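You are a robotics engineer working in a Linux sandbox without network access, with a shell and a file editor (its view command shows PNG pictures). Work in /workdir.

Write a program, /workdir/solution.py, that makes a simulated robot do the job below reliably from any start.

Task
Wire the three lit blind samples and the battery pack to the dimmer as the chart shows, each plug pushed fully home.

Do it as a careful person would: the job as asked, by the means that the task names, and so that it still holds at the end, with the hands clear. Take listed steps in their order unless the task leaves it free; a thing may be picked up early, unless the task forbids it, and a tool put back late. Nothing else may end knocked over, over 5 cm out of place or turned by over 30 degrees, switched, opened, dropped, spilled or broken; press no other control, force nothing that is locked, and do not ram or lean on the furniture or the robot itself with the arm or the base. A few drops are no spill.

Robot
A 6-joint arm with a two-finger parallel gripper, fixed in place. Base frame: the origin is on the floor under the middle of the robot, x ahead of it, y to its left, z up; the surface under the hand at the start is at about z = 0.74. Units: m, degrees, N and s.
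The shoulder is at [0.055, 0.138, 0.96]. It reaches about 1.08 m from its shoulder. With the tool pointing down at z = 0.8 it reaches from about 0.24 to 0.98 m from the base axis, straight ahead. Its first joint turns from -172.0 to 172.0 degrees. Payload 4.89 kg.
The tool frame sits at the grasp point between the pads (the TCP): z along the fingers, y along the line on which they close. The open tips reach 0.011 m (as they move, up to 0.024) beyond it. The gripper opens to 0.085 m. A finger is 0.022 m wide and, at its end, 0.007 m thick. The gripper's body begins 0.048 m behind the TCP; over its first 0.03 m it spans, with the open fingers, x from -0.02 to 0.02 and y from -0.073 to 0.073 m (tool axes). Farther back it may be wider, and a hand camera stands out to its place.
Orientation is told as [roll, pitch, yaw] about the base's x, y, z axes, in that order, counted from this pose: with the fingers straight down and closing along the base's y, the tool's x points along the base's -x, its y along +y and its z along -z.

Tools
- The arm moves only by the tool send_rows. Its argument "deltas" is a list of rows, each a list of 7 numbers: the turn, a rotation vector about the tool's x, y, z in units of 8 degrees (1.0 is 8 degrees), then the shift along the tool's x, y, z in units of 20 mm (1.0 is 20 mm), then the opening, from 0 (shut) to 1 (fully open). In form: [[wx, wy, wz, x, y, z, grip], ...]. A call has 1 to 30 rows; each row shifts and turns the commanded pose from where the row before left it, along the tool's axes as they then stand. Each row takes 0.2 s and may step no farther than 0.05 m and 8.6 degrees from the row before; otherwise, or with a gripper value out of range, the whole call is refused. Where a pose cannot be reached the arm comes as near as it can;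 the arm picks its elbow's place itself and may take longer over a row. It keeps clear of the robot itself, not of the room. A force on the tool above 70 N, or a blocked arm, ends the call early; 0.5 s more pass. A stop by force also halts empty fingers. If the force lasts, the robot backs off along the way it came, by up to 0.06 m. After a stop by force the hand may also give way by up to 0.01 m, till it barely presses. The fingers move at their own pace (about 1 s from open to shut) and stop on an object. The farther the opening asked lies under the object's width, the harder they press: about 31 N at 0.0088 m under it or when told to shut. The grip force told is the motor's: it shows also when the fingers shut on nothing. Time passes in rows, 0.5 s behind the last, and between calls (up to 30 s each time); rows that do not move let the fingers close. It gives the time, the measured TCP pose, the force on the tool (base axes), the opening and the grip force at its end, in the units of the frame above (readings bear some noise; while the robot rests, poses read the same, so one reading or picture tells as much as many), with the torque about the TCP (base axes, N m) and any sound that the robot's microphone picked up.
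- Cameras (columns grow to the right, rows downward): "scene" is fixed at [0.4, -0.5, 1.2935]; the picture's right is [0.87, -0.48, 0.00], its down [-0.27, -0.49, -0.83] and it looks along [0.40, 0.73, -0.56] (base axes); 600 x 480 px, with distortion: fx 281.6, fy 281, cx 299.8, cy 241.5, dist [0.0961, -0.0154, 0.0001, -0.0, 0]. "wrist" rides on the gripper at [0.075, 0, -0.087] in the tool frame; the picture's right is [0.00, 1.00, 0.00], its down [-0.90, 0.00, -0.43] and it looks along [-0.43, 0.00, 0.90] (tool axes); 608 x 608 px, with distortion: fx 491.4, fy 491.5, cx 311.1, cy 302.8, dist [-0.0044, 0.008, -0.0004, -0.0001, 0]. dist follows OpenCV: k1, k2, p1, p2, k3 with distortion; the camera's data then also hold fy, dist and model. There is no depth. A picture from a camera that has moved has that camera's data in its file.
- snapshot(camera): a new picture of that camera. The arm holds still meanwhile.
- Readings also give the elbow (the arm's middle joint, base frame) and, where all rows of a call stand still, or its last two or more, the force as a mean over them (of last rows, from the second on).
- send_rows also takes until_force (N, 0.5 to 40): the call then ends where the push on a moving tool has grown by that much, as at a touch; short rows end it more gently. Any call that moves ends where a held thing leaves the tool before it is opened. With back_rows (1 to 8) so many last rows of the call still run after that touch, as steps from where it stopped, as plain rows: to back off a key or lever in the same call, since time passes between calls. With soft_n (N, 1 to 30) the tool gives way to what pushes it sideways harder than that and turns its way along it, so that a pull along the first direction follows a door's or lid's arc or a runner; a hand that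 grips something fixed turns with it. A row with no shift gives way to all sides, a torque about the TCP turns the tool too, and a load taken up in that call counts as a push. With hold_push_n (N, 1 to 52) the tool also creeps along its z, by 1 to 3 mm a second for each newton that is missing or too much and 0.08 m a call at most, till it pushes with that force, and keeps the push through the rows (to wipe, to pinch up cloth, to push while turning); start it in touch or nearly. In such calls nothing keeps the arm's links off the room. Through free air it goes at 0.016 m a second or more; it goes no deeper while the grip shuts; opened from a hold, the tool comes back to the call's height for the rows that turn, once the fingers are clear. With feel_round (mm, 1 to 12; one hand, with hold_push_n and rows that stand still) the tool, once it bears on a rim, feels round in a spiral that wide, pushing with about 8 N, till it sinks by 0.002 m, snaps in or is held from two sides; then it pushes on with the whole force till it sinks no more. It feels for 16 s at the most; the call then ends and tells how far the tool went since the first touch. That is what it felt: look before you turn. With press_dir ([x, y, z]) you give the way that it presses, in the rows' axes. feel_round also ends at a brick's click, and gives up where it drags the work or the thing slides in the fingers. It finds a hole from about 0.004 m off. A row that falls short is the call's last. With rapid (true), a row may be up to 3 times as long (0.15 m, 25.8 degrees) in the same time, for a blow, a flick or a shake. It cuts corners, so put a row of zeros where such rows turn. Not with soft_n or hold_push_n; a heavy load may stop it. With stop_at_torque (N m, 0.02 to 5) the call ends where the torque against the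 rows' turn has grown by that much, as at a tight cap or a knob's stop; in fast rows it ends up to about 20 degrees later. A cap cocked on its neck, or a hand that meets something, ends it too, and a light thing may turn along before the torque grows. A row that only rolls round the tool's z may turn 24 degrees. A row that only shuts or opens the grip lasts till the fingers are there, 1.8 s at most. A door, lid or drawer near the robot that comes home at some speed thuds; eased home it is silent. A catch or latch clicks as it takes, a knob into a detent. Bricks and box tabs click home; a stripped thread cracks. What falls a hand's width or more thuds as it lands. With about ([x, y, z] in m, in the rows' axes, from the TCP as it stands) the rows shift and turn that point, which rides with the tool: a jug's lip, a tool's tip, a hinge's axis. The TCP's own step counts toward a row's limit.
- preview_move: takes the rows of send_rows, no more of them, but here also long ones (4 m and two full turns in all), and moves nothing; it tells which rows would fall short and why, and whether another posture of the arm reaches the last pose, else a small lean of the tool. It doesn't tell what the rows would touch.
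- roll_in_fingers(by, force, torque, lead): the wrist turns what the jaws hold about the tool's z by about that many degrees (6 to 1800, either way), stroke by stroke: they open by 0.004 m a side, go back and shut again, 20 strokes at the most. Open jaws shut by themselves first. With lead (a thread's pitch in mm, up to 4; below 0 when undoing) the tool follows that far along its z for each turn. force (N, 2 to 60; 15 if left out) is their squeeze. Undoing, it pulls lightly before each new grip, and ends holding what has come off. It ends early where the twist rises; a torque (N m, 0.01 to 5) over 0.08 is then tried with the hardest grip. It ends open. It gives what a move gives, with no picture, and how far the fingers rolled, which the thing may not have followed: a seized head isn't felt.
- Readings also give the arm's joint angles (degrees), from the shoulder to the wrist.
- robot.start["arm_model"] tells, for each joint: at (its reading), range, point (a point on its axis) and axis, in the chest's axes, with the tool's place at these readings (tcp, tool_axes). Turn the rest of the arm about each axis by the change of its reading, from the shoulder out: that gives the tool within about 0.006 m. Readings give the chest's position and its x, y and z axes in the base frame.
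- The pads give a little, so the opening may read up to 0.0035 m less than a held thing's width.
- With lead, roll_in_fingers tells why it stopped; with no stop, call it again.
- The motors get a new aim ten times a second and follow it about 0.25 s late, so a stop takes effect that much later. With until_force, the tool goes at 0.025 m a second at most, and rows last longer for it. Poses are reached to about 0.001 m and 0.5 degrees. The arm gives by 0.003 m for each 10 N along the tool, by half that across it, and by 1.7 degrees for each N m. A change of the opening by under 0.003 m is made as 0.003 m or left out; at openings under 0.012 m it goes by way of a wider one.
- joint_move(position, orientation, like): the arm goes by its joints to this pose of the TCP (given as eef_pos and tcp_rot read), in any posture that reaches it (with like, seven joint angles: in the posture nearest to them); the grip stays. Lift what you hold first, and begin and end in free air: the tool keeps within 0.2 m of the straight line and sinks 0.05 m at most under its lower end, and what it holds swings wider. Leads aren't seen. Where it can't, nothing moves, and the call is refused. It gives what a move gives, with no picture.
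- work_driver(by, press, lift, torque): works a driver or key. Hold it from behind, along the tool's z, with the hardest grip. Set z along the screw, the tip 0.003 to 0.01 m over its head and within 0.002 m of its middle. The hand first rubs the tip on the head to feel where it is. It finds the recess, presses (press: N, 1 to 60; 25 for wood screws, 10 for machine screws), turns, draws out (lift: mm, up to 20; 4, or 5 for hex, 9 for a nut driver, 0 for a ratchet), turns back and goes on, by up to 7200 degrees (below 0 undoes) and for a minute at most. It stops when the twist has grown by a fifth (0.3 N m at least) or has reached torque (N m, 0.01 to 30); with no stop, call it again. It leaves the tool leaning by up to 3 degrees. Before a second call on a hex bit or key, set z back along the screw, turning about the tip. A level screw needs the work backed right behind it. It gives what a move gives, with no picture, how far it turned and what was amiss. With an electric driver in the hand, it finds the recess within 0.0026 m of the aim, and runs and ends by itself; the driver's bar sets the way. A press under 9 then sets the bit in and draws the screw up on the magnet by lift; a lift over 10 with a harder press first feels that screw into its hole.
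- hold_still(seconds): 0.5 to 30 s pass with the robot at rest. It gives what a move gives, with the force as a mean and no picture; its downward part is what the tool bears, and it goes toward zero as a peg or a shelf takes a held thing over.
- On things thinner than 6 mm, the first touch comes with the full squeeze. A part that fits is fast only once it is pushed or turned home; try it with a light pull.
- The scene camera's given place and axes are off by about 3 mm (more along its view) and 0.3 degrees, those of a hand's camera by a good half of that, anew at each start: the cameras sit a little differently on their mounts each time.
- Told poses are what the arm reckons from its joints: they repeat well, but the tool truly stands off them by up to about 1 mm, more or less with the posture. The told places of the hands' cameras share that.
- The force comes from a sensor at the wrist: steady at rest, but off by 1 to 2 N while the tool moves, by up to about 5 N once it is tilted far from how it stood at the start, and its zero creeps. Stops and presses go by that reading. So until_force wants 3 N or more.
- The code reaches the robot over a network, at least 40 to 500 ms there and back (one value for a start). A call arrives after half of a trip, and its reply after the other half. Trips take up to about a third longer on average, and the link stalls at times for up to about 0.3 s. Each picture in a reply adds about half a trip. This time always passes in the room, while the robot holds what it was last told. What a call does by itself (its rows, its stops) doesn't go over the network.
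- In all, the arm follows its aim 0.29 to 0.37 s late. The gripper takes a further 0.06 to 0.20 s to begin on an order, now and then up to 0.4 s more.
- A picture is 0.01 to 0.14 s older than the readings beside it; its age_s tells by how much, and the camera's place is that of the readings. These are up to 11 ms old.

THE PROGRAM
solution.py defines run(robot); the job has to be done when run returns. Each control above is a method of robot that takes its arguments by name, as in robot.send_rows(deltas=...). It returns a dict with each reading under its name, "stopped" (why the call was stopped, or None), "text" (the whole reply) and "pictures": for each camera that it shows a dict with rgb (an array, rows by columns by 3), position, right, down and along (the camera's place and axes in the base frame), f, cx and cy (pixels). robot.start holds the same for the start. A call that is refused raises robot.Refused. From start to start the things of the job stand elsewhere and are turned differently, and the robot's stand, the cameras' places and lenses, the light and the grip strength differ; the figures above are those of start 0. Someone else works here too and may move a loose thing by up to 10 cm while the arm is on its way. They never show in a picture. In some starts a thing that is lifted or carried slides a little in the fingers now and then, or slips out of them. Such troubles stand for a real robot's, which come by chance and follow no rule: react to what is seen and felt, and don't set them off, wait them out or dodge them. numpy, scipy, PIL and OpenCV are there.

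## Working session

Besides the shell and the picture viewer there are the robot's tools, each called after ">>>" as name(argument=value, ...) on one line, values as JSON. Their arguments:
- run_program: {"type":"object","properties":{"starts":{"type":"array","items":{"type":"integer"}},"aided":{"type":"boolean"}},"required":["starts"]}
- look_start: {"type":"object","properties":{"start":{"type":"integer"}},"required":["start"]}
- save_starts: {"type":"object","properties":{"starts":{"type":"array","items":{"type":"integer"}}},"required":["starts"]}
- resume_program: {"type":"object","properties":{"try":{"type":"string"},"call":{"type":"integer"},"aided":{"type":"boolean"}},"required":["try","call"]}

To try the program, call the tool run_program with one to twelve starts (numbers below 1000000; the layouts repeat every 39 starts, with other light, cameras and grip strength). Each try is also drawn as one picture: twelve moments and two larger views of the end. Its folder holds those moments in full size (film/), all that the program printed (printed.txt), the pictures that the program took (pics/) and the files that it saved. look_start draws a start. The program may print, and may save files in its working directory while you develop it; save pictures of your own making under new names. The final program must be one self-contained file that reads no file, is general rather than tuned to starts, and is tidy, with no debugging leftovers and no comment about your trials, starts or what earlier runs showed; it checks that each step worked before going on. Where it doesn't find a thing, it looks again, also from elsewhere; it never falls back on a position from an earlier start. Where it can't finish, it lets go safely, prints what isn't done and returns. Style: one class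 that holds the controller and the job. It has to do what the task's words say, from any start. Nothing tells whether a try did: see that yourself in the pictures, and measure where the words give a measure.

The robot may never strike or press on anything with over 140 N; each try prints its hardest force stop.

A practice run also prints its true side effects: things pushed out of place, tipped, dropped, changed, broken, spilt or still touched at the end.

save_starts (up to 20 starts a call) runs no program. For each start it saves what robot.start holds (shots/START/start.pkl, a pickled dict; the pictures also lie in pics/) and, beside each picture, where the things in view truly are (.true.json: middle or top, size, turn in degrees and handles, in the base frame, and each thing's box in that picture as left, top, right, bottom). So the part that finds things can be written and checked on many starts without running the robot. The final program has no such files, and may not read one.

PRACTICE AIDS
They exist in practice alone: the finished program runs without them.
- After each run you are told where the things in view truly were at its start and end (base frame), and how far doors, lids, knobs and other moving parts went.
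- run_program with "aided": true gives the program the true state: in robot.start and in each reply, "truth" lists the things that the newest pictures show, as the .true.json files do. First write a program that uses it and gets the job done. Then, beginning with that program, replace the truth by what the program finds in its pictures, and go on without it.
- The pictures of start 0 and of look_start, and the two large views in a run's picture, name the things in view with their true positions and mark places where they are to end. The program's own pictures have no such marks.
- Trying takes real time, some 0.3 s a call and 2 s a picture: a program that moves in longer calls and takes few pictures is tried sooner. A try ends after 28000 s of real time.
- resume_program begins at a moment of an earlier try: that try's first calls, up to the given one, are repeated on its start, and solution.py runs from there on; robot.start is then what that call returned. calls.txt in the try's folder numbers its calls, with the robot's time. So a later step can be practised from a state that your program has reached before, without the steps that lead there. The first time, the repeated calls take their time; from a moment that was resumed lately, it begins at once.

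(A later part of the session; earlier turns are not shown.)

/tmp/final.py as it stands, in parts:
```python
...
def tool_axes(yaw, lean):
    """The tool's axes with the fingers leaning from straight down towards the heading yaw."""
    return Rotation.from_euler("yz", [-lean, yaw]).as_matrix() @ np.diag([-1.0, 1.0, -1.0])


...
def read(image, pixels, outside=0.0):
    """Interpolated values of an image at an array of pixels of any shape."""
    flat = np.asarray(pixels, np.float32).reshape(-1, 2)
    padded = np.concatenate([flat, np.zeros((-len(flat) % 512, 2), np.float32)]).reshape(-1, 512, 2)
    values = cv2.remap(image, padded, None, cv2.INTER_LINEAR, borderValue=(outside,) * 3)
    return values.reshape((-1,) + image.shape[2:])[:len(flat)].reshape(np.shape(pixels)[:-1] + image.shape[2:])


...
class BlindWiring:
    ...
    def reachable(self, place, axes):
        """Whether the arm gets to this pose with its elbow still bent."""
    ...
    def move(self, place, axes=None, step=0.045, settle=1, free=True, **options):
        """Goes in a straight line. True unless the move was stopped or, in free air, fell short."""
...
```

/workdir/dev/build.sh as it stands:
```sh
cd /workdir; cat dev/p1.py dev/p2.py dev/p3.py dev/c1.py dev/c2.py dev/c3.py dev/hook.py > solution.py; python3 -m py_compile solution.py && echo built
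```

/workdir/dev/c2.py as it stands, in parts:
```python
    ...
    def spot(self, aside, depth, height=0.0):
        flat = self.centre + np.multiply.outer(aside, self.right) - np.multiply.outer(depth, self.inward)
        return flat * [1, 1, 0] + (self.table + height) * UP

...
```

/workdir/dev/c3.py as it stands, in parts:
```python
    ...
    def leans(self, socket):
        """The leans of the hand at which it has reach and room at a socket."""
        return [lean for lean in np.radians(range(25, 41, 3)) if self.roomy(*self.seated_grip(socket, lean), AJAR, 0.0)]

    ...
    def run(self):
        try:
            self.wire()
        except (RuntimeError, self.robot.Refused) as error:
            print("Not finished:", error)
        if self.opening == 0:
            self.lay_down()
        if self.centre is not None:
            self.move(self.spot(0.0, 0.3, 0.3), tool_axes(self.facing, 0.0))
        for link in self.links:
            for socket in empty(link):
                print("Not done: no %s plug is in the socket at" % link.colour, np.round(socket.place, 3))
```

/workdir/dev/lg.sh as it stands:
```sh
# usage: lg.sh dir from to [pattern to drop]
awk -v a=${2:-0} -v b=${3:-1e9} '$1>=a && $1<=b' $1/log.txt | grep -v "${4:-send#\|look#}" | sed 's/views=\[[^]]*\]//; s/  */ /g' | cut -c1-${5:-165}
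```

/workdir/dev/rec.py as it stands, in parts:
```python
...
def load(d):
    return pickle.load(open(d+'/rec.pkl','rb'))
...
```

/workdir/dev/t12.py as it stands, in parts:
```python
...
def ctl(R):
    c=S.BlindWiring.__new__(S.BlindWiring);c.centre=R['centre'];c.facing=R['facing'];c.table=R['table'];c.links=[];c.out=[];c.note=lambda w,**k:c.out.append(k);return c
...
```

```bash
cd /workdir; python3 dev/st.py runs/013_start* | cut -c1-190; for s in 40 80 77; do echo == $s; sh dev/lg.sh runs/013_start$s 60 1000 'send#\|look#\|PUSH\|HELD\|SLIP\|SEATED\|SURVEY\|TOUCH short=-\|areas=\[0 0\|INSPECT.*share=\(1.0\|0.99\)' 130 | sed 's/ company.*//'; done
```

```text
== runs/013_start124
 ahead [0.8 0.5 0.9 0.1 0.5 0.2 2.1 2.2] high [ 0.  -0.  -0.8  0.  -0.4 -0.1 -1.2 -1.3] pitch [1 1 1 1 1 1 3 2]
 out [ 0.2 -0.3  0.5  0.3  0.1  0.3 -0.1 -0.4] minshare insp 0.87 held 0.59 seat 0.93 draws 1 minmargin 32.6
 push -0.4/20/24 -0.0/20/26 -0.4/11/23 -0.2/10/25 -0.8/15/24 -0.2/20/23 -0.6/10/24 0.3/12/24
== runs/013_start167
 ahead [-0.4  0.  -0.1  0.1  0.   1.3  1.9  2.5] high [ 0.4  0.2  0.4  0.3  0.3 -0.1 -1.3 -1.1] pitch [ 0 -1  0  0  0  0  2  2]
 out [-0.   0.2  0.5  0.2  0.2 -0.  -0.4 -0.3] minshare insp 0.83 held 0.62 seat 0.98 draws 1 minmargin 12.1
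 push -0.6/15/25 -0.5/10/25 -1.1/18/23 -0.5/20/25 -0.7/19/25 0.2/8/24 -0.2/11/26 0.2/9/27
== runs/013_start214
 ahead [1.2 0.6 1.5 0.8 1.2 1.2 2.1 2.4] high [-0.5  0.4 -0.6  0.3 -0.4 -0.3 -0.8 -1.3] pitch [1 0 1 0 1 0 2 2]
 out [-0.4 -0.4  0.2  0.2 -0.2  0.1 -0.2 -0.6] minshare insp 1.00 held 0.64 seat 0.97 draws 0 minmargin 4.6
 push -0.7/7/25 -0.7/11/25 0.5/8/23 -0.9/9/23 -1.6/6/24 -0.6/18/25 -0.2/8/23 -0.4/20/28
== runs/013_start258
 ahead [ 0.3  0.2 -0.1  0.2  0.6  1.4  1.3  4.2] high [-0.2 -0.3 -0.1 -0.2 -0.2 -0.9  0.2 -3. ] pitch [0 0 0 0 0 1 0 3]
 out [-0.1  0.6  0.8  0.8  0.7  0.5  0.3  0.5  0.6] minshare insp 0.90 held 0.57 seat 0.91 draws 1 minmargin 9.3
 push 1.2/11/23 -0.3/10/23 -0.2/21/26 0.2/11/26 0.1/10/24 -0.0/7/25 -0.4/18/25 0.6/19/26 0.3/25/25!
== runs/013_start303
 ahead [0.3 0.4 0.9 0.5 1.8 0.3 2.3 1.6] high [-0.2 -0.1 -0.9 -0.3 -0.4 -0.2 -0.9 -0.8] pitch [1 0 3 1 1 1 3 5]
 out [ 0.2 -0.2  0.2  0.1  0.4  0.1  0.2  0.6] minshare insp 0.93 held 0.59 seat 0.98 draws 1 minmargin 15.4
 push -0.3/10/26 -0.7/12/26 0.5/13/24 -0.6/16/23 0.4/11/27 -0.6/15/26 -0.3/17/26 -0.5/22/25
== runs/013_start349
 ahead [0.3 1.1 1.4 1.2 0.2 0.4 2.4 0.6] high [ 0.2 -0.2 -0.7 -0.3 -0.4  0.4 -1.1 -0.4] pitch [1 2 1 1 0 0 2 2]
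 out [ 0.4  0.3 -0.4  0.2 -0.  -0.  -0.2 -0.4] minshare insp 0.99 held 0.59 seat 0.96 draws 0 minmargin 25.0
 push -0.4/13/25 -0.4/18/25 -0.0/9/26 0.2/20/24 -0.7/9/25 -0.5/10/25 -0.2/18/23 0.0/9/24
== runs/013_start390
 ahead [0.6 0.6 1.1 0.9 1.7 1.1 1.  1.6] high [-0.8 -0.1 -0.8 -0.5 -0.7 -0.7 -1.4 -0.8] pitch [1 1 1 2 2 2 2 2]
 out [-0.3  0.3  0.3  0.4  0.8  0.2  0.  -0.7] minshare insp 0.99 held 0.59 seat 0.98 draws 1 minmargin 2.9
 push -0.9/10/25 0.2/7/27 -0.2/14/24 -0.3/17/23 0.1/8/24 -0.8/17/26 -0.7/17/23 -0.4/11/25
== runs/013_start40
 ahead [0.8 1.7 1.  2.3 1.2 1.2 2.  3. ] high [-0.7 -1.3 -0.3 -1.5 -1.4 -1.3 -1.9 -1.9] pitch [0 0 1 1 1 0 2 2]
 out [1.9 1.8 1.5 1.7 0.2 0.3 0.1 0.1 1.1 0.9 0.4] minshare insp 0.98 held 0.61 seat 0.97 draws 1 minmargin 31.0
 push 0.1/10/23 -0.5/11/25 -0.2/21/24 1.4/19/24 1.0/12/25 -0.0/14/26 1.4/19/24 -0.5/12/25 0.8/36/36! 0.8/34/34! 0.9/30/30!
== runs/013_start77
 ahead [1.2 1.  0.1 0.7 0.1 1.6 2.6 2.1] high [-0.5 -0.6  0.1 -0.8 -0.5 -0.4 -1.4 -0.7] pitch [1 1 0 4 1 1 2 3]
 out [-1.2 -0.2  0.4  0.3  0.1  0.2 -0.4 -0.5] minshare insp 0.88 held 0.61 seat 0.98 draws 2 minmargin 7.0
 push -0.2/10/26 -0.2/8/23 -0.8/19/25 -0.6/14/23 -0.8/9/25 -0.1/9/25 -0.1/9/25 -1.7/7/25
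== runs/013_start80
 ahead [ 0.2  0.2 -0.2 -0.   0.3  0.   2.5  1.7] high [ 0.  -0.2  0.3 -0.3 -1.9 -0.1 -2.1 -1. ] pitch [ 0 -1 -1 -1  1  0  1  2]
 out [0.1 0.7 0.7 0.3 0.6 0.4 0.9 0.6 0.7] minshare insp 0.93 held 0.64 seat 0.97 draws 2 minmargin 8.0
 push 0.2/11/23 0.2/10/23 -0.2/7/26 0.1/12/25 0.9/13/25 0.5/10/27 0.7/11/25 -0.1/16/24 -0.1/28/28!
== 40
62.3 CROWD areas=[0. 0.] overhung=False
103.3 STEP plug=[ 0.5931 -0.0543 0.7475] socket=[0.7478 0.0802 0.7759]
111.4 INSPECT place=[ 0.5915 -0.0552 0.7478] axes=[-0.6 -0.2 14.4] share=0.9835 
111.4 CROWD areas=[1. 1.] overhung=False
160.1 STEP plug=[0.6668 0.1665 0.7475] socket=[0.748 0.1259 0.7759]
167.3 CROWD areas=[0. 0.] overhung=False
210.3 STEP plug=[0.6613 0.3159 0.7475] socket=[0.7494 0.37 0.775 ]
216.8 CROWD areas=[0. 0.] overhung=False
261.6 STEP plug=[ 0.6583 -0.0264 0.7475] socket=[ 0.7489 -0.0702 0.7754]
267.5 INSPECT place=[ 0.6556 -0.0268 0.748 ] axes=[-0.3 -0.2 3.7] share=0.9754 
267.5 CROWD areas=[0. 0.] overhung=False
309.1 STEP plug=[0.6467 0.1221 0.7475] socket=[0.748 0.1717 0.7761]
315.8 CROWD areas=[441. 0.] overhung=False
315.8 DRAW cost=14.0 k=7 at=[0.5963 0.1161 0.7664] spot=[0.5329 0.1098 0.741 ] yaw=-0.1372 flip=0.0 lean=0.0
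347.5 STEP plug=[0.5811 0.1257 0.7475] socket=[0.748 0.1717 0.7761]
353.6 CROWD areas=[0. 0.] overhung=False
398.9 STEP plug=[0.6353 0.4984 0.7475] socket=[0.7498 0.52 0.7748]
404.9 CROWD areas=[0. 0.] overhung=False
445.8 STEP plug=[0.5739 0.3612 0.7475] socket=[0.7481 0.2194 0.7761]
452.8 CROWD areas=[0. 0.] overhung=False
505.6 TOUCH short=0.0001
586.4 TOUCH short=0.0
== 80
72.6 STEP plug=[ 0.5963 -0.0335 0.7482] socket=[0.7997 0.0298 0.7769]
82.3 CROWD areas=[ 57. 337.] overhung=False
82.3 DRAW cost=27.6477 k=13 at=[ 0.5267 -0.0675 0.7671] spot=[0.5047 0.0692 0.7417] yaw=0.0104 flip=0.0 lean=0.0
121.6 STEP plug=[ 0.7758 -0.0456 0.7482] socket=[ 0.7997 -0.1205 0.7766]
131.3 CROWD areas=[0. 0.] overhung=False
180.5 STEP plug=[0.7012 0.0821 0.7482] socket=[0.7997 0.1217 0.7766]
190.0 CROWD areas=[0. 0.] overhung=False
243.0 STEP plug=[0.7259 0.0302 0.7482] socket=[0.7997 0.0757 0.7768]
251.4 CROWD areas=[0. 0.] overhung=False
300.4 STEP plug=[0.6766 0.1727 0.7482] socket=[0.7998 0.3198 0.7767]
308.6 CROWD areas=[0. 0.] overhung=False
367.5 STEP plug=[0.6318 0.1587 0.7482] socket=[0.7997 0.0298 0.7769]
375.5 INSPECT place=[0.6299 0.1578 0.7489] axes=[ 0.3 2.6 34.5] share=0.9344 
375.5 CROWD areas=[64. 54.] overhung=False
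375.5 DRAW cost=14.0 k=7 at=[0.5891 0.1302 0.7671] spot=[0.5097 0.1292 0.7417] yaw=0.0104 flip=0.0 lean=0.0
413.3 STEP plug=[0.5597 0.131 0.7482] socket=[0.7997 0.0298 0.7769]
421.7 CROWD areas=[0. 0.] overhung=False
476.9 STEP plug=[ 0.6517 -0.1496 0.7482] socket=[ 0.7999 -0.2705 0.7762]
487.0 CROWD areas=[0. 0.] overhung=False
542.3 STEP plug=[0.6513 0.2051 0.7482] socket=[0.7997 0.1698 0.7766]
549.7 CROWD areas=[0. 0.] overhung=False
599.0 STEP plug=[0.6915 0.3628 0.7482] socket=[0.7994 0.47 0.7771]
607.5 CROWD areas=[0. 0.] overhung=False
== 77
71.2 STEP plug=[0.7833 0.0496 0.7469] socket=[ 0.8476 -0.0206 0.7755]
79.9 CROWD areas=[0. 0.] overhung=False
129.1 STEP plug=[0.7067 0.1799 0.7469] socket=[0.8481 0.2215 0.7754]
138.4 CROWD areas=[0. 0.] overhung=False
190.4 STEP plug=[0.7894 0.1342 0.7469] socket=[0.8481 0.1754 0.7754]
199.1 INSPECT place=[0.7873 0.134 0.7465] axes=[ 0.9 -0.4 2.4] share=0.9756 
199.1 CROWD areas=[0. 0.] overhung=False
248.3 STEP plug=[0.7951 0.2858 0.7469] socket=[0.8476 0.4194 0.7755]
256.7 CROWD areas=[0. 0.] overhung=False
312.4 STEP plug=[ 0.7422 -0.1407 0.7469] socket=[ 0.8477 -0.1705 0.7755]
320.2 CROWD areas=[0. 0.] overhung=False
368.5 STEP plug=[ 0.7989 -0.0017 0.7469] socket=[0.8482 0.1293 0.7753]
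376.9 CROWD areas=[ 0. 131.] overhung=True
376.9 DRAW cost=14.0 k=7 at=[0.7521 0.0169 0.7658] spot=[0.7132 0.0439 0.7404] yaw=0.0393 flip=0.0 lean=0.0
410.1 STEP plug=[0.7657 0.0446 0.7469] socket=[0.8482 0.1293 0.7753]
417.9 CROWD areas=[0. 0.] overhung=False
470.4 STEP plug=[0.6708 0.3072 0.7469] socket=[0.8481 0.2697 0.7754]
477.6 INSPECT place=[0.6696 0.3063 0.7471] axes=[ 0.4 -0.3 -31. ] share=0.877 
477.6 CROWD areas=[ 98. 107.] overhung=False
477.6 DRAW cost=33.8204 k=7 at=[0.6241 0.3351 0.7658] spot=[0.548 0.3238 0.7404] yaw=0.0393 flip=0.0 lean=0.0
514.8 STEP plug=[0.6047 0.3255 0.7469] socket=[0.8481 0.2697 0.7754]
523.7 CROWD areas=[0. 0.] overhung=False
577.7 STEP plug=[0.748 0.4337 0.7469] socket=[0.8472 0.5693 0.7759]
587.5 CROWD areas=[0. 0.] overhung=False
```

```bash
cd /workdir && python3 - <<'E'
s=open('dev/c3.py').read()
s=s.replace("self.move(self.spot(0.0, 0.3, 0.3), tool_axes(self.facing, 0.0))","self.move(self.spot(0.0, 0.2, 0.52), tool_axes(self.facing, 0.0))")
s=s.replace("except (RuntimeError, self.robot.Refused) as error:","except Exception as error:              # whatever went wrong, what is held has to be put down")
open('dev/c3.py','w').write(s)
E
sh dev/build.sh; cat > dev/t20.py <<'E'
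from t12 import *
import re
seen=set()
for d in glob.glob('runs/01[0-3]*'):
    R=load(d);seen.add((round(R['centre'][0]*20)/20,round(R['centre'][1]*20)/20))
print(sorted(seen))
sh=[]
for f in glob.glob('shots/*/start.pkl'):
    st=pickle.load(open(f,'rb'));j=np.array(st['arm_model']['point'])+st['chest position'];sh.append(np.r_[j[0,:2],j[1,2],st['eef_pos']])
print(np.min(sh,0),np.max(sh,0))
c=ctl(R);c.facing=0.;c.table=.74;c.shoulder=np.mean(sh,0)[:3]
for x in (.65,.7,.75,.9,.95,1.0):
    row=[]
    for y in (-.05,.05,.15,.25,.3,.35):
        c.centre=np.array([x,y,.775])
        row.append('/'.join(str(int(round(np.degrees((c.leans(S.Record(place=c.centre+[0,a,0])) or [0])[0])))) for a in (.37,0,-.37))+('' if c.reachable(c.spot(0,.2,.52),S.tool_axes(0,0)) else '*'))
    print(x,row)
E
python3 dev/t20.py
```

```text
built
[(0.75, 0.05), (0.75, 0.1), (0.75, 0.15), (0.75, 0.2), (0.75, 0.25), (0.8, 0.1), (0.8, 0.2), (0.8, 0.25), (0.85, 0.05), (0.85, 0.1), (0.85, 0.15), (0.85, 0.2), (0.9, 0.05), (0.9, 0.1), (0.9, 0.15), (0.9, 0.2)]
[ 0.0598 -0.0002  0.9597  0.3012 -0.3446  1.0055] [0.0602 0.0003 0.9603 0.6308 0.5508 1.1136]
0.65 ['25/25/25', '25/25/25', '25/25/25', '25/25/25', '25/25/25', '25/25/25']
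0.7 ['25/25/25', '25/25/25', '25/25/25', '25/25/25', '25/25/25', '25/25/25']
0.75 ['25/25/25', '25/25/25', '25/25/25', '25/25/25', '25/25/25', '28/25/25']
0.9 ['25/25/25', '25/25/25', '25/25/25', '0/25/25', '0/25/25', '0/25/25*']
0.95 ['25/25/25', '25/25/25', '31/25/25', '0/25/25*', '0/25/25*', '0/25/25*']
1.0 ['25/25/28*', '28/25/25*', '0/25/25*', '0/25/25*', '0/25/25*', '0/25/25*']
```

```bash
cd /workdir; ls; ls dev; cat dev/final.sh; wc -l dev/p1.py dev/p2.py dev/p3.py dev/c1.py dev/c2.py dev/c3.py
```

```text
__pycache__
dev
pics
runs
shots
solution.py
start0
a.png
b.png
base.py
build.sh
c1.py
c2.py
c3.py
cam.py
crop.py
faults.py
final.sh
hist.py
hook.py
lg.sh
mont.py
p1.py
p2.py
p3.py
rec.py
st.py
sv.py
svs.py
t1.py
t10.py
t11.py
t12.py
t13.py
t14.py
t15.py
t16.py
t17.py
t18.py
t19.py
t2.py
t20.py
t3.py
t4.py
t5.py
t6.py
t7.py
t8.py
t9.py
cd /workdir; (cat dev/p1.py dev/p2.py dev/p3.py dev/c1.py dev/c2.py dev/c3.py | grep -v '^ *self\.note('; printf '\n\ndef run(robot):\n    BlindWiring(robot).run()\n') > ${1:-solution.py}; python3 -m py_compile ${1:-solution.py} && echo final built
  186 dev/p1.py
   60 dev/p2.py
  208 dev/p3.py
  187 dev/c1.py
  143 dev/c2.py
  328 dev/c3.py
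 1112 total
```

```bash
cd /workdir; sh dev/final.sh; sed -n 1,380p solution.py
```

```text
final built
"""Wires three blind samples and a battery pack to a dimmer, as the chart behind them shows."""
import itertools
from types import SimpleNamespace as Record

import cv2
import numpy as np
from scipy import ndimage
from scipy.optimize import least_squares
from scipy.spatial.transform import Rotation

UP = np.array([0.0, 0.0, 1.0])
TABLE = 0.74                 # rough height of the table top, for the first search
SOCKET_HEIGHT = 0.035        # over the table
HOLE_RADIUS = 0.0034

PLUG_WIDTH = 0.013           # a plug's own axes: x along its pin, from the middle of its body
PLUG_FRONT, PIN_TIP, SLEEVE_END = 0.014, 0.024, -0.024
CORD_LENGTH = 0.447          # from sleeve to sleeve
MAP_HEIGHT = 0.004           # of the plane on which the table is mapped
TRACE_STEP = 4.0             # between the points of a traced cord, in millimetres
NO_CORD = 40.0               # the cost of a traced path that is taken for no cord at all

TRIES = 15                   # failures after which a link is given up
CARRY_HEIGHT = 0.06
PUSH, GIVE = 23.0, 0.00025   # the force that shows a plug to be at its stop; the arm's give in metres per newton
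OPEN, AJAR = 0.085, 0.02
PLUG_GAP, CORD_GAP = (0.0115, 0.0145), (0.0015, 0.0065)       # what the opening reads with one of these held
FINGER_TIP, FINGER_HALF, FINGER_THICK = 0.0244, 0.011, 0.007
WRIST_BACK, WRIST_LINK, WRIST_ASIDE, ARM_LENGTH = 0.242, 0.1, 0.134, 0.808
HAND = np.array([(x, side * y, z) for side in (-1, 1) for x, y, z in (       # its corners, fingers aside
    (-0.02, 0.04, -0.02), (0.02, 0.04, -0.02), (-0.02, 0.068, -0.048), (0.02, 0.068, -0.048),
    (-0.02, 0.073, -0.078), (0.02, 0.073, -0.078), (-0.054, 0.015, -0.083), (-0.054, 0.015, -0.12),
    (0.088, 0.015, -0.083), (0.1, 0.015, -0.105), (-0.045, 0.045, -0.2), (0.045, 0.045, -0.2))])


# ---------------------------------------------------------------- geometry and cameras

def unit(v):
    return v / np.linalg.norm(v, axis=-1, keepdims=True)


def heading(yaw):
    """Level unit vector(s) of a yaw in radians."""
    return np.stack([np.cos(yaw), np.sin(yaw), np.zeros_like(yaw)], -1)


def wrap(angle):
    return (angle + np.pi) % (2 * np.pi) - np.pi


def tool_axes(yaw, lean):
    """The tool's axes with the fingers leaning from straight down towards the heading yaw."""
    return Rotation.from_euler("yz", [-lean, yaw]).as_matrix() @ np.diag([-1.0, 1.0, -1.0])


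def level_axes(yaw):
    return Rotation.from_euler("z", yaw).as_matrix()


def yaw_of(direction):
    return np.arctan2(direction[1], direction[0])


def grid(*ranges):
    return np.array(list(itertools.product(*ranges)), float)


def make_view(picture):
    u, _, v = np.linalg.svd(np.array([picture["right"], picture["down"], picture["along"]], float).T)
    lens = np.array([[picture["f"], 0, picture["cx"]], [0, picture.get("fy", picture["f"]), picture["cy"]], [0, 0, 1]])
    return Record(origin=np.array(picture["position"], float), axes=u @ v, lens=lens,
                  dist=np.array(picture.get("dist", np.zeros(5)), float), rgb=picture["rgb"].astype(np.float32))


def corrected(view, mount):
    """The view with the camera shifted by mount[:3] and turned by mount[3:] in its own axes."""
    return Record(**{**vars(view), "origin": view.origin + view.axes @ mount[:3],
                     "axes": view.axes @ Rotation.from_rotvec(mount[3:]).as_matrix()})


def project(view, points):
    local = (points - view.origin) @ view.axes
    depth = np.maximum(local[..., 2], 1e-3)
    x, y = np.clip(local[..., 0] / depth, -1.5, 1.5), np.clip(local[..., 1] / depth, -1.5, 1.5)
    k1, k2, p1, p2, k3 = view.dist
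    r = x * x + y * y
    gain = 1 + r * (k1 + r * (k2 + r * k3))
    u = x * gain + 2 * p1 * x * y + p2 * (r + 2 * x * x)
    v = y * gain + p1 * (r + 2 * y * y) + 2 * p2 * x * y
    return np.stack([u * view.lens[0, 0] + view.lens[0, 2], v * view.lens[1, 1] + view.lens[1, 2]], -1)


def cast(view, pixels, point, normal):
    """Where the rays of pixels meet the plane through point."""
    flat = cv2.undistortPoints(np.array(pixels, float).reshape(-1, 1, 2), view.lens, view.dist).reshape(-1, 2)
    rays = (np.c_[flat, np.ones(len(flat))] @ view.axes.T).reshape(np.shape(pixels)[:-1] + (3,))
    return view.origin + rays * ((point - view.origin) @ normal / (rays @ normal))[..., None]


def read(image, pixels, outside=0.0):
    """Interpolated values of an image at an array of pixels of any shape."""
    flat = np.asarray(pixels, np.float32).reshape(-1, 2)
    padded = np.concatenate([flat, np.zeros((-len(flat) % 512, 2), np.float32)]).reshape(-1, 512, 2)
    values = cv2.remap(image, padded, None, cv2.INTER_LINEAR, borderValue=(outside,) * 3)
    return values.reshape((-1,) + image.shape[2:])[:len(flat)].reshape(np.shape(pixels)[:-1] + image.shape[2:])


def face_grid(centre, inward, across, high, step):
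    """Points on an upright face, laid out as its reader sees it; across and high are (from, to)."""
    right, up = np.meshgrid(np.arange(*across, step), np.arange(*high, step)[::-1])
    return centre + right[..., None] * np.cross(inward, UP) + up[..., None] * UP


def peaks(score, spacing, least):
    rows, cols = np.nonzero((score >= ndimage.maximum_filter(score, spacing)) & (score > least))
    order = np.argsort(-score[rows, cols])
    return rows[order], cols[order]


# ---------------------------------------------------------------- sockets

def dark_spots(view, points, inward):
    """How much darker each point of an upright face is than a ring round it, and the ring's shade."""
    grey = cv2.GaussianBlur(view.rgb.mean(2), (0, 0), 0.6)
    centre = project(view, points)
    right = project(view, points + 0.007 * np.cross(inward, UP)) - centre
    up = project(view, points + 0.007 * UP) - centre
    ring = np.array([read(grey, centre + np.cos(a) * right + np.sin(a) * up) for a in np.arange(12) * np.pi / 6])
    return (ring.min(0) - read(grey, centre)) / (ring.mean(0) + 5), ring.mean(0)


def find_dimmer(view, inward):
    """Four evenly spaced holes in a level row on a bright face, left to right, or None."""
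    pixels = np.stack(np.meshgrid(np.arange(view.rgb.shape[1]), np.arange(view.rgb.shape[0])), -1)
    points = cast(view, pixels, (TABLE + SOCKET_HEIGHT) * UP, UP)
    score, shade = dark_spots(view, points, inward)
    score[(shade < 1.15 * np.median(view.rgb.mean(2))) | ((points - view.origin) @ inward < 0.05)] = 0
    rows, cols = (index[:60] for index in peaks(score, 5, 0.07))
    spots, best = points[rows, cols], (0.0, None)
    for left, right in itertools.permutations(spots, 2):
        span = np.linalg.norm(right - left)
        if 0.1 < span < 0.18 and (right - left) @ np.cross(inward, UP) > 0.7 * span:
            apart = np.linalg.norm(np.linspace(left, right, 4)[:, None] - spots, axis=2)
            found = apart.argmin(1)
            merit = score[rows[found], cols[found]].sum()
            if apart.min(1).max() < 0.003 and merit > best[0]:
                between = np.linspace(left, right, 16)[np.isin(np.arange(16) % 5, (2, 3))]
                if read(view.rgb, project(view, between)).mean(1).min() > 0.8 * shade[rows[found], cols[found]].min():
                    best = (merit, spots[found])
    return best[1]


def hole_scores(view, points, inward):
    """For points of an upright face: how strong a pattern of rings of a hole's size lies round each, less
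    all that isn't round. A hole may look lighter than its face as well as darker."""
    around = np.arange(20) * np.pi / 10
    spokes = np.cos(around)[:, None] * np.cross(inward, UP) + np.sin(around)[:, None] * UP
    offsets = np.arange(0.4, 1.9, 0.125)[:, None, None] * HOLE_RADIUS * spokes
    shades = read(np.log(view.rgb.mean(2) + 15), project(view, points[..., None, None, :] + offsets), np.nan)
    return np.nan_to_num(shades.mean(-1).var(-1) - 2 * shades.var(-1).mean(-1), nan=-1.0)


def find_hole(view, guess, inward, reach):
    """The pixel of the middle of the hole that lies within reach of guess, or None."""
    for step, half in ((0.0005, reach), (0.0001, 0.0006)):
        points = face_grid(guess, inward, (-half, half + step / 2), (-half, half + step / 2), step).reshape(-1, 3)
        scores = hole_scores(view, points, inward)
        guess = points[scores.argmax()]
    return project(view, guess) if scores.max() > 0.002 else None


def triangulate(sightings, guess):
    """The point that fits a list of (view, pixel) best, and its worst miss in pixels."""
    fit = least_squares(lambda p: np.concatenate([project(v, p) - px for v, px in sightings]), guess, x_scale=1e-3)
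    return fit.x, np.abs(fit.fun).max()


def fit_mount(sightings, guesses):
    """The error of the camera's mount and the points, from a list of (view, point's index, pixel)."""
    def misses(x):
        points = x[6:].reshape(-1, 3)
        seen = [(project(corrected(view, x[:6]), points[i]) - pixel) / 0.5 for view, i, pixel in sightings]
        return np.concatenate(seen + [x[:3] / 0.002, x[3:6] / 0.004])
    fit = least_squares(misses, np.r_[np.zeros(6), np.ravel(guesses)], loss="soft_l1", f_scale=2.0, x_scale=1e-3)
    return fit.x[:6], fit.x[6:].reshape(-1, 3), 0.5 * np.median(np.abs(fit.fun[:-6]))


# ---------------------------------------------------------------- labels and the chart

def label_print(view, socket, inward, across, high):
    """The print in a field of a device's face as a picture of its ink, cut close round it."""
    grey = read(view.rgb, project(view, face_grid(socket, inward, across, high, 0.0003))).mean(2)
    ink = np.abs(grey - np.median(grey))
    ink = np.clip(ink / np.percentile(ink, 98), 0, 1)
    rows, cols = np.nonzero(ndimage.binary_opening(ink > 0.55, iterations=1))
    if not len(rows):
        return ink
    height = np.ptp(rows) + 1
    return ink[rows.min():rows.max() + 1, cols.min():min(cols.max() + 1, cols.min() + int(3.2 * height))]


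def print_matches(ink, label, step):
    """How well a label fits at each place of a picture of ink, at the best of several sizes and slopes."""
    best = np.zeros(ink.shape, np.float32)
    for height, slope in itertools.product(0.0105 * 1.08 ** np.arange(10), (-6, -3, 0, 3, 6)):
        scale = height / step / label.shape[0]
        size = np.round(scale * np.array(label.shape[::-1]) + 0.4 * height / step).astype(int)
        middle = (np.array(label.shape[::-1]) - 1) / 2
        warp = cv2.getRotationMatrix2D(tuple(middle), slope, scale)
        warp[:, 2] += (size - 1) / 2 - middle
        pattern = cv2.warpAffine(cv2.GaussianBlur(label, (0, 0), 0.4 / scale), warp, tuple(size))
        fit = cv2.matchTemplate(ink, cv2.GaussianBlur(pattern, (0, 0), 0.8), cv2.TM_CCOEFF_NORMED)
        part = best[size[1] // 2:, size[0] // 2:][:fit.shape[0], :fit.shape[1]]
        np.maximum(part, fit, out=part)
    return best


def read_chart(view, centre, inward, numbers, names):
    """Finds the devices' names on the chart and the dimmer's number in each name's line.

    Returns {device's index: dimmer socket's index} for the three lines with a white lead, or None."""
    step = 0.0008
    points = face_grid(centre + 0.09 * inward, inward, (-0.3, 0.3), (0.0, 0.22), step)
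    points += np.tan(np.radians(18)) * ((points - centre) @ UP)[..., None] * inward
    rgb = read(view.rgb, project(view, points))
    grey = cv2.GaussianBlur(rgb.mean(2), (0, 0), 0.7)
    paper = cv2.morphologyEx(grey, cv2.MORPH_CLOSE, np.ones((13, 13), np.uint8))
    ink = np.clip(1 - grey / (paper + 1), 0, 0.6) + 0.02 * (np.indices(grey.shape).sum(0) % 2).astype(np.float32)
    red = ndimage.binary_opening((rgb[..., 0] > 1.7 * rgb[..., 1:].max(2)) & (rgb[..., 0] > 0.5 * paper), iterations=2)
    if red.sum() * step ** 2 < 1e-4:
        return None
    red_line = np.abs(np.arange(len(ink)) - np.median(np.nonzero(red)[0])) * step < 0.018
    number_fits = [print_matches(ink, number, step) for number in numbers]
    fits = np.zeros((len(names), len(numbers), 2))
    for i, name in enumerate(names):
        fit = print_matches(ink, name, step) * ~red_line[:, None]
        row, col = np.unravel_index(fit.argmax(), fit.shape)
        left = np.s_[max(row - 18, 0):row + 19, max(col - 190, 0):max(col - 90, 1)]
        fits[i] = [(fit.max(), number_fit[left].max()) for number_fit in number_fits]
    choices = sorted(((fits[devices, sockets].sum(), devices, sockets)
                      for devices in itertools.combinations(range(len(names)), 3)
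                      for sockets in itertools.permutations(range(len(numbers)), 3)), reverse=True)
    merit, devices, sockets = choices[0]
    sure = fits[devices, sockets].min() > 0.7 and merit > choices[1][0] + 0.08
    return dict(zip(devices, sockets)) if sure else None


# ---------------------------------------------------------------- plugs and leads

def colour_shades(view):
    """Pictures in which white and red leads are bright, with the colour cast taken out."""
    typical = np.median(view.rgb[:len(view.rgb) // 2].reshape(-1, 3), 0) + 1
    r, g, b = np.moveaxis(view.rgb * (typical.mean() / typical).astype(np.float32), 2, 0)
    return {"white": g - 0.5 * np.abs(r - g) - 0.5 * np.abs(b - g),
            "red": r - g - 1.5 * np.maximum(g - b, 0),
            "grey": g}


def lead_masks(view, width):
    """For each colour, 0 to 1 for how surely a pixel shows a lead; width is some three plugs' in pixels."""
    shades = colour_shades(view)
    ground = cv2.medianBlur(np.clip(shades["grey"], 0, 255).astype(np.uint8), 2 * int(width / 1.5) + 1) + 8.0
    ground = np.minimum(ground, 1.3 * np.median(ground[:len(ground) // 2])).astype(np.float32)
    return {"white": np.clip((shades["white"] / ground - 1.1) / 0.5, 0, 1),
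            "red": np.clip((shades["red"] / ground - 0.2) / 0.5, 0, 1)}


def foreign_areas(view, width):
    """Where the picture shows something wide that hasn't the table's colour, such as a book or the floor."""
    rgb = cv2.medianBlur(view.rgb.astype(np.uint8), 2 * int(width / 3) + 1) + 10.0
    tint = rgb / rgb.mean(2, keepdims=True)
    other = np.abs(tint - np.median(tint[:len(tint) // 2].reshape(-1, 3), 0)).max(2) > 0.13
    other = cv2.morphologyEx(other.astype(np.uint8), cv2.MORPH_CLOSE, np.ones((int(width), int(width)), np.uint8))
    return cv2.morphologyEx(other, cv2.MORPH_OPEN, np.ones((int(0.7 * width),) * 2, np.uint8)).astype(np.float32)


def in_sight(view, pixels):
    """Whether pixels lie in the picture and clear of the open fingers."""
    across, down = np.moveaxis((pixels - view.lens[:2, 2]) / view.lens[0, 0], -1, 0)
    inside = (pixels > 1).all(-1) & (pixels < np.array(view.rgb.shape[1::-1]) - 2).all(-1)
    return inside & ((down < 0.1) | (np.abs(across) < 0.31)) & (down < 0.55)


def as_pixels(points):
    return np.stack([points.real, points.imag], -1)


def find_plugs(mask, count):
    """The likeliest plugs in a map with one pixel to the millimetre, as (score, complex pixel, angle)."""
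    rows, cols = np.nonzero(cv2.blur(mask, (7, 7)) > 0.7)
    centres = np.c_[cols, rows][(rows + cols) % 2 == 0].astype(np.float32)
    if not len(centres):
        return []
    parts = ((1.0, grid((-12, -8, -4, 0, 4, 8, 12), (-5, -2, 2, 5))),       # the body
             (0.4, grid((-16, -20, -24, -28), (0,))),                       # its sleeve and cord
             (-0.3, grid((-10, -5, 0, 5, 10), (-10, 10))),                  # the bare table round them
             (-0.3, grid((19, 22, 26, 30), (-4, 0, 4))),
             (-0.2, grid((-19, -23), (-7.5, 7.5))))
    angles = np.radians(np.arange(0, 360, 5))
    scores = np.zeros((len(angles), len(centres)))
    for score, angle in zip(scores, angles):
        turn = np.array([[np.cos(angle), np.sin(angle)], [-np.sin(angle), np.cos(angle)]])
        for weight, offsets in parts:
            score += weight * read(mask, centres[:, None] + offsets @ turn).mean(1)
    best, angle, points, plugs = scores.max(0), angles[scores.argmax(0)], centres @ [1, 1j], []
    while len(plugs) < count and best.max() > 0.95:
        i = best.argmax()
        apart = (points - points[i]) * np.exp(-1j * angle[i])
        near = (-32 < apart.real) & (apart.real < 24) & (np.abs(apart.imag) < 9.5)
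        alike = near & (best > best[i] - 0.03) & (np.cos(angle - angle[i]) > 0.9)
        plugs.append((best[i], points[alike].mean(), angle[i] + wrap(angle[alike] - angle[i]).mean()))
        best[near] = 0
    return plugs


def trace_cords(strength, start, ends):
    """Follows a cord from start along a map by a beam search. Points are complex pixels; start and each
    of ends tell the point and angle at which a cord leaves a plug, and how loosely these are known.

    Returns for each end the (cost, path) of the best cord of the leads' length that gets there."""
    step, turns = TRACE_STEP, np.array([-0.42, -0.28, -0.17, -0.09, -0.04, 0, 0.04, 0.09, 0.17, 0.28, 0.42])
    aside, askew = grid(np.arange(-3, 3.1, 1), np.arange(-0.4, 0.41, 0.1)).T
    points, angles = start.point + 1j * start.loose * aside * np.exp(1j * start.angle), start.angle + askew
    costs, history = 0.05 * aside ** 2 + 4 * askew ** 2, [(points, None)]
    best = [(NO_CORD, None)] * len(ends)
    for k in range(1, int((CORD_LENGTH * 1000 + 50) / step)):
        parents = np.repeat(np.arange(len(points)), len(turns))
        angles = (angles[:, None] + turns).ravel()
        points = points[parents] + step * np.exp(1j * angles)
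        costs = (costs[:, None] + 14 * turns ** 2).ravel() + 1.2 * (1 - read(strength, as_pixels(points)))
        order = np.argsort(costs)
        cells = (np.round(points.real / 1.3) * 4096 + np.round(points.imag / 1.3)) * 4096 + np.round(angles / 0.09)
        keep = order[np.sort(np.unique(cells[order], return_index=True)[1])[:2000]]
        points, angles, costs = points[keep], angles[keep], costs[keep]
        history.append((points, parents[keep]))
        for i, end in enumerate(ends):
            offset = (points - end.point) * np.exp(-1j * end.angle)
            there = np.nonzero(np.abs(offset.real) < step)[0]
            misfit = (k * step + offset.real[there] - CORD_LENGTH * 1000) / (4.5 * (start.loose + end.loose))
            total = (costs[there] + 0.08 * (offset.imag[there] / end.loose) ** 2
                     + 4 * wrap(angles[there] + np.pi - end.angle) ** 2 + np.minimum(misfit ** 2, 4 * np.abs(misfit)))
            if len(there) and total.min() < best[i][0]:
                index, path = there[total.argmin()], []
                for layer, links in history[::-1]:
                    path.append(layer[index])
                    index = index if links is None else links[index]
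                best[i] = (total.min(), np.array(path[::-1]))
    return best


def pairings(pairs):
    """All ways to choose from pairs so that no two share an item."""
    yield ()
    for k, pair in enumerate(pairs):
        for rest in pairings([other for other in pairs[k + 1:] if not set(other) & set(pair)]):
            yield (pair,) + rest


def find_leads(strength, ends, count):
    """Up to count pairs of ends that a cord joins, as (end, end, path, margin over the next best pairing)."""
    traces = [trace_cords(strength, end, ends) for end in ends]
    costs, paths = {}, {}
    for i, j in itertools.combinations(range(len(ends)), 2):
        first, last = (i, j) if traces[i][j][0] < traces[j][i][0] else (j, i)
        cost, path = traces[first][last]
        if cost + ends[i].doubt + ends[j].doubt < NO_CORD:
            costs[i, j], paths[i, j] = cost + ends[i].doubt + ends[j].doubt - NO_CORD, path[::1 if first == i else -1]
    ranked = sorted((sum(costs[pair] for pair in pairs), pairs)
                    for pairs in pairings(list(costs)) if len(pairs) <= count)
    least, best = ranked[0]
    return [(ends[i], ends[j], paths[i, j], next(cost for cost, pairs in ranked if (i, j) not in pairs) - least)
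            for i, j in best]


def plug_parts():
    """The corners of a plug's convex parts: body, sleeve, pin and the cord's start."""
    ball = unit(np.delete(grid(*[(-1, 0, 1)] * 3), 13, 0))
    body = grid((-0.0112, 0.0122), (-0.0047, 0.0047), (-0.0047, 0.0047))[:, None] + 0.0018 * ball
    around = np.arange(16) * np.pi / 8
```

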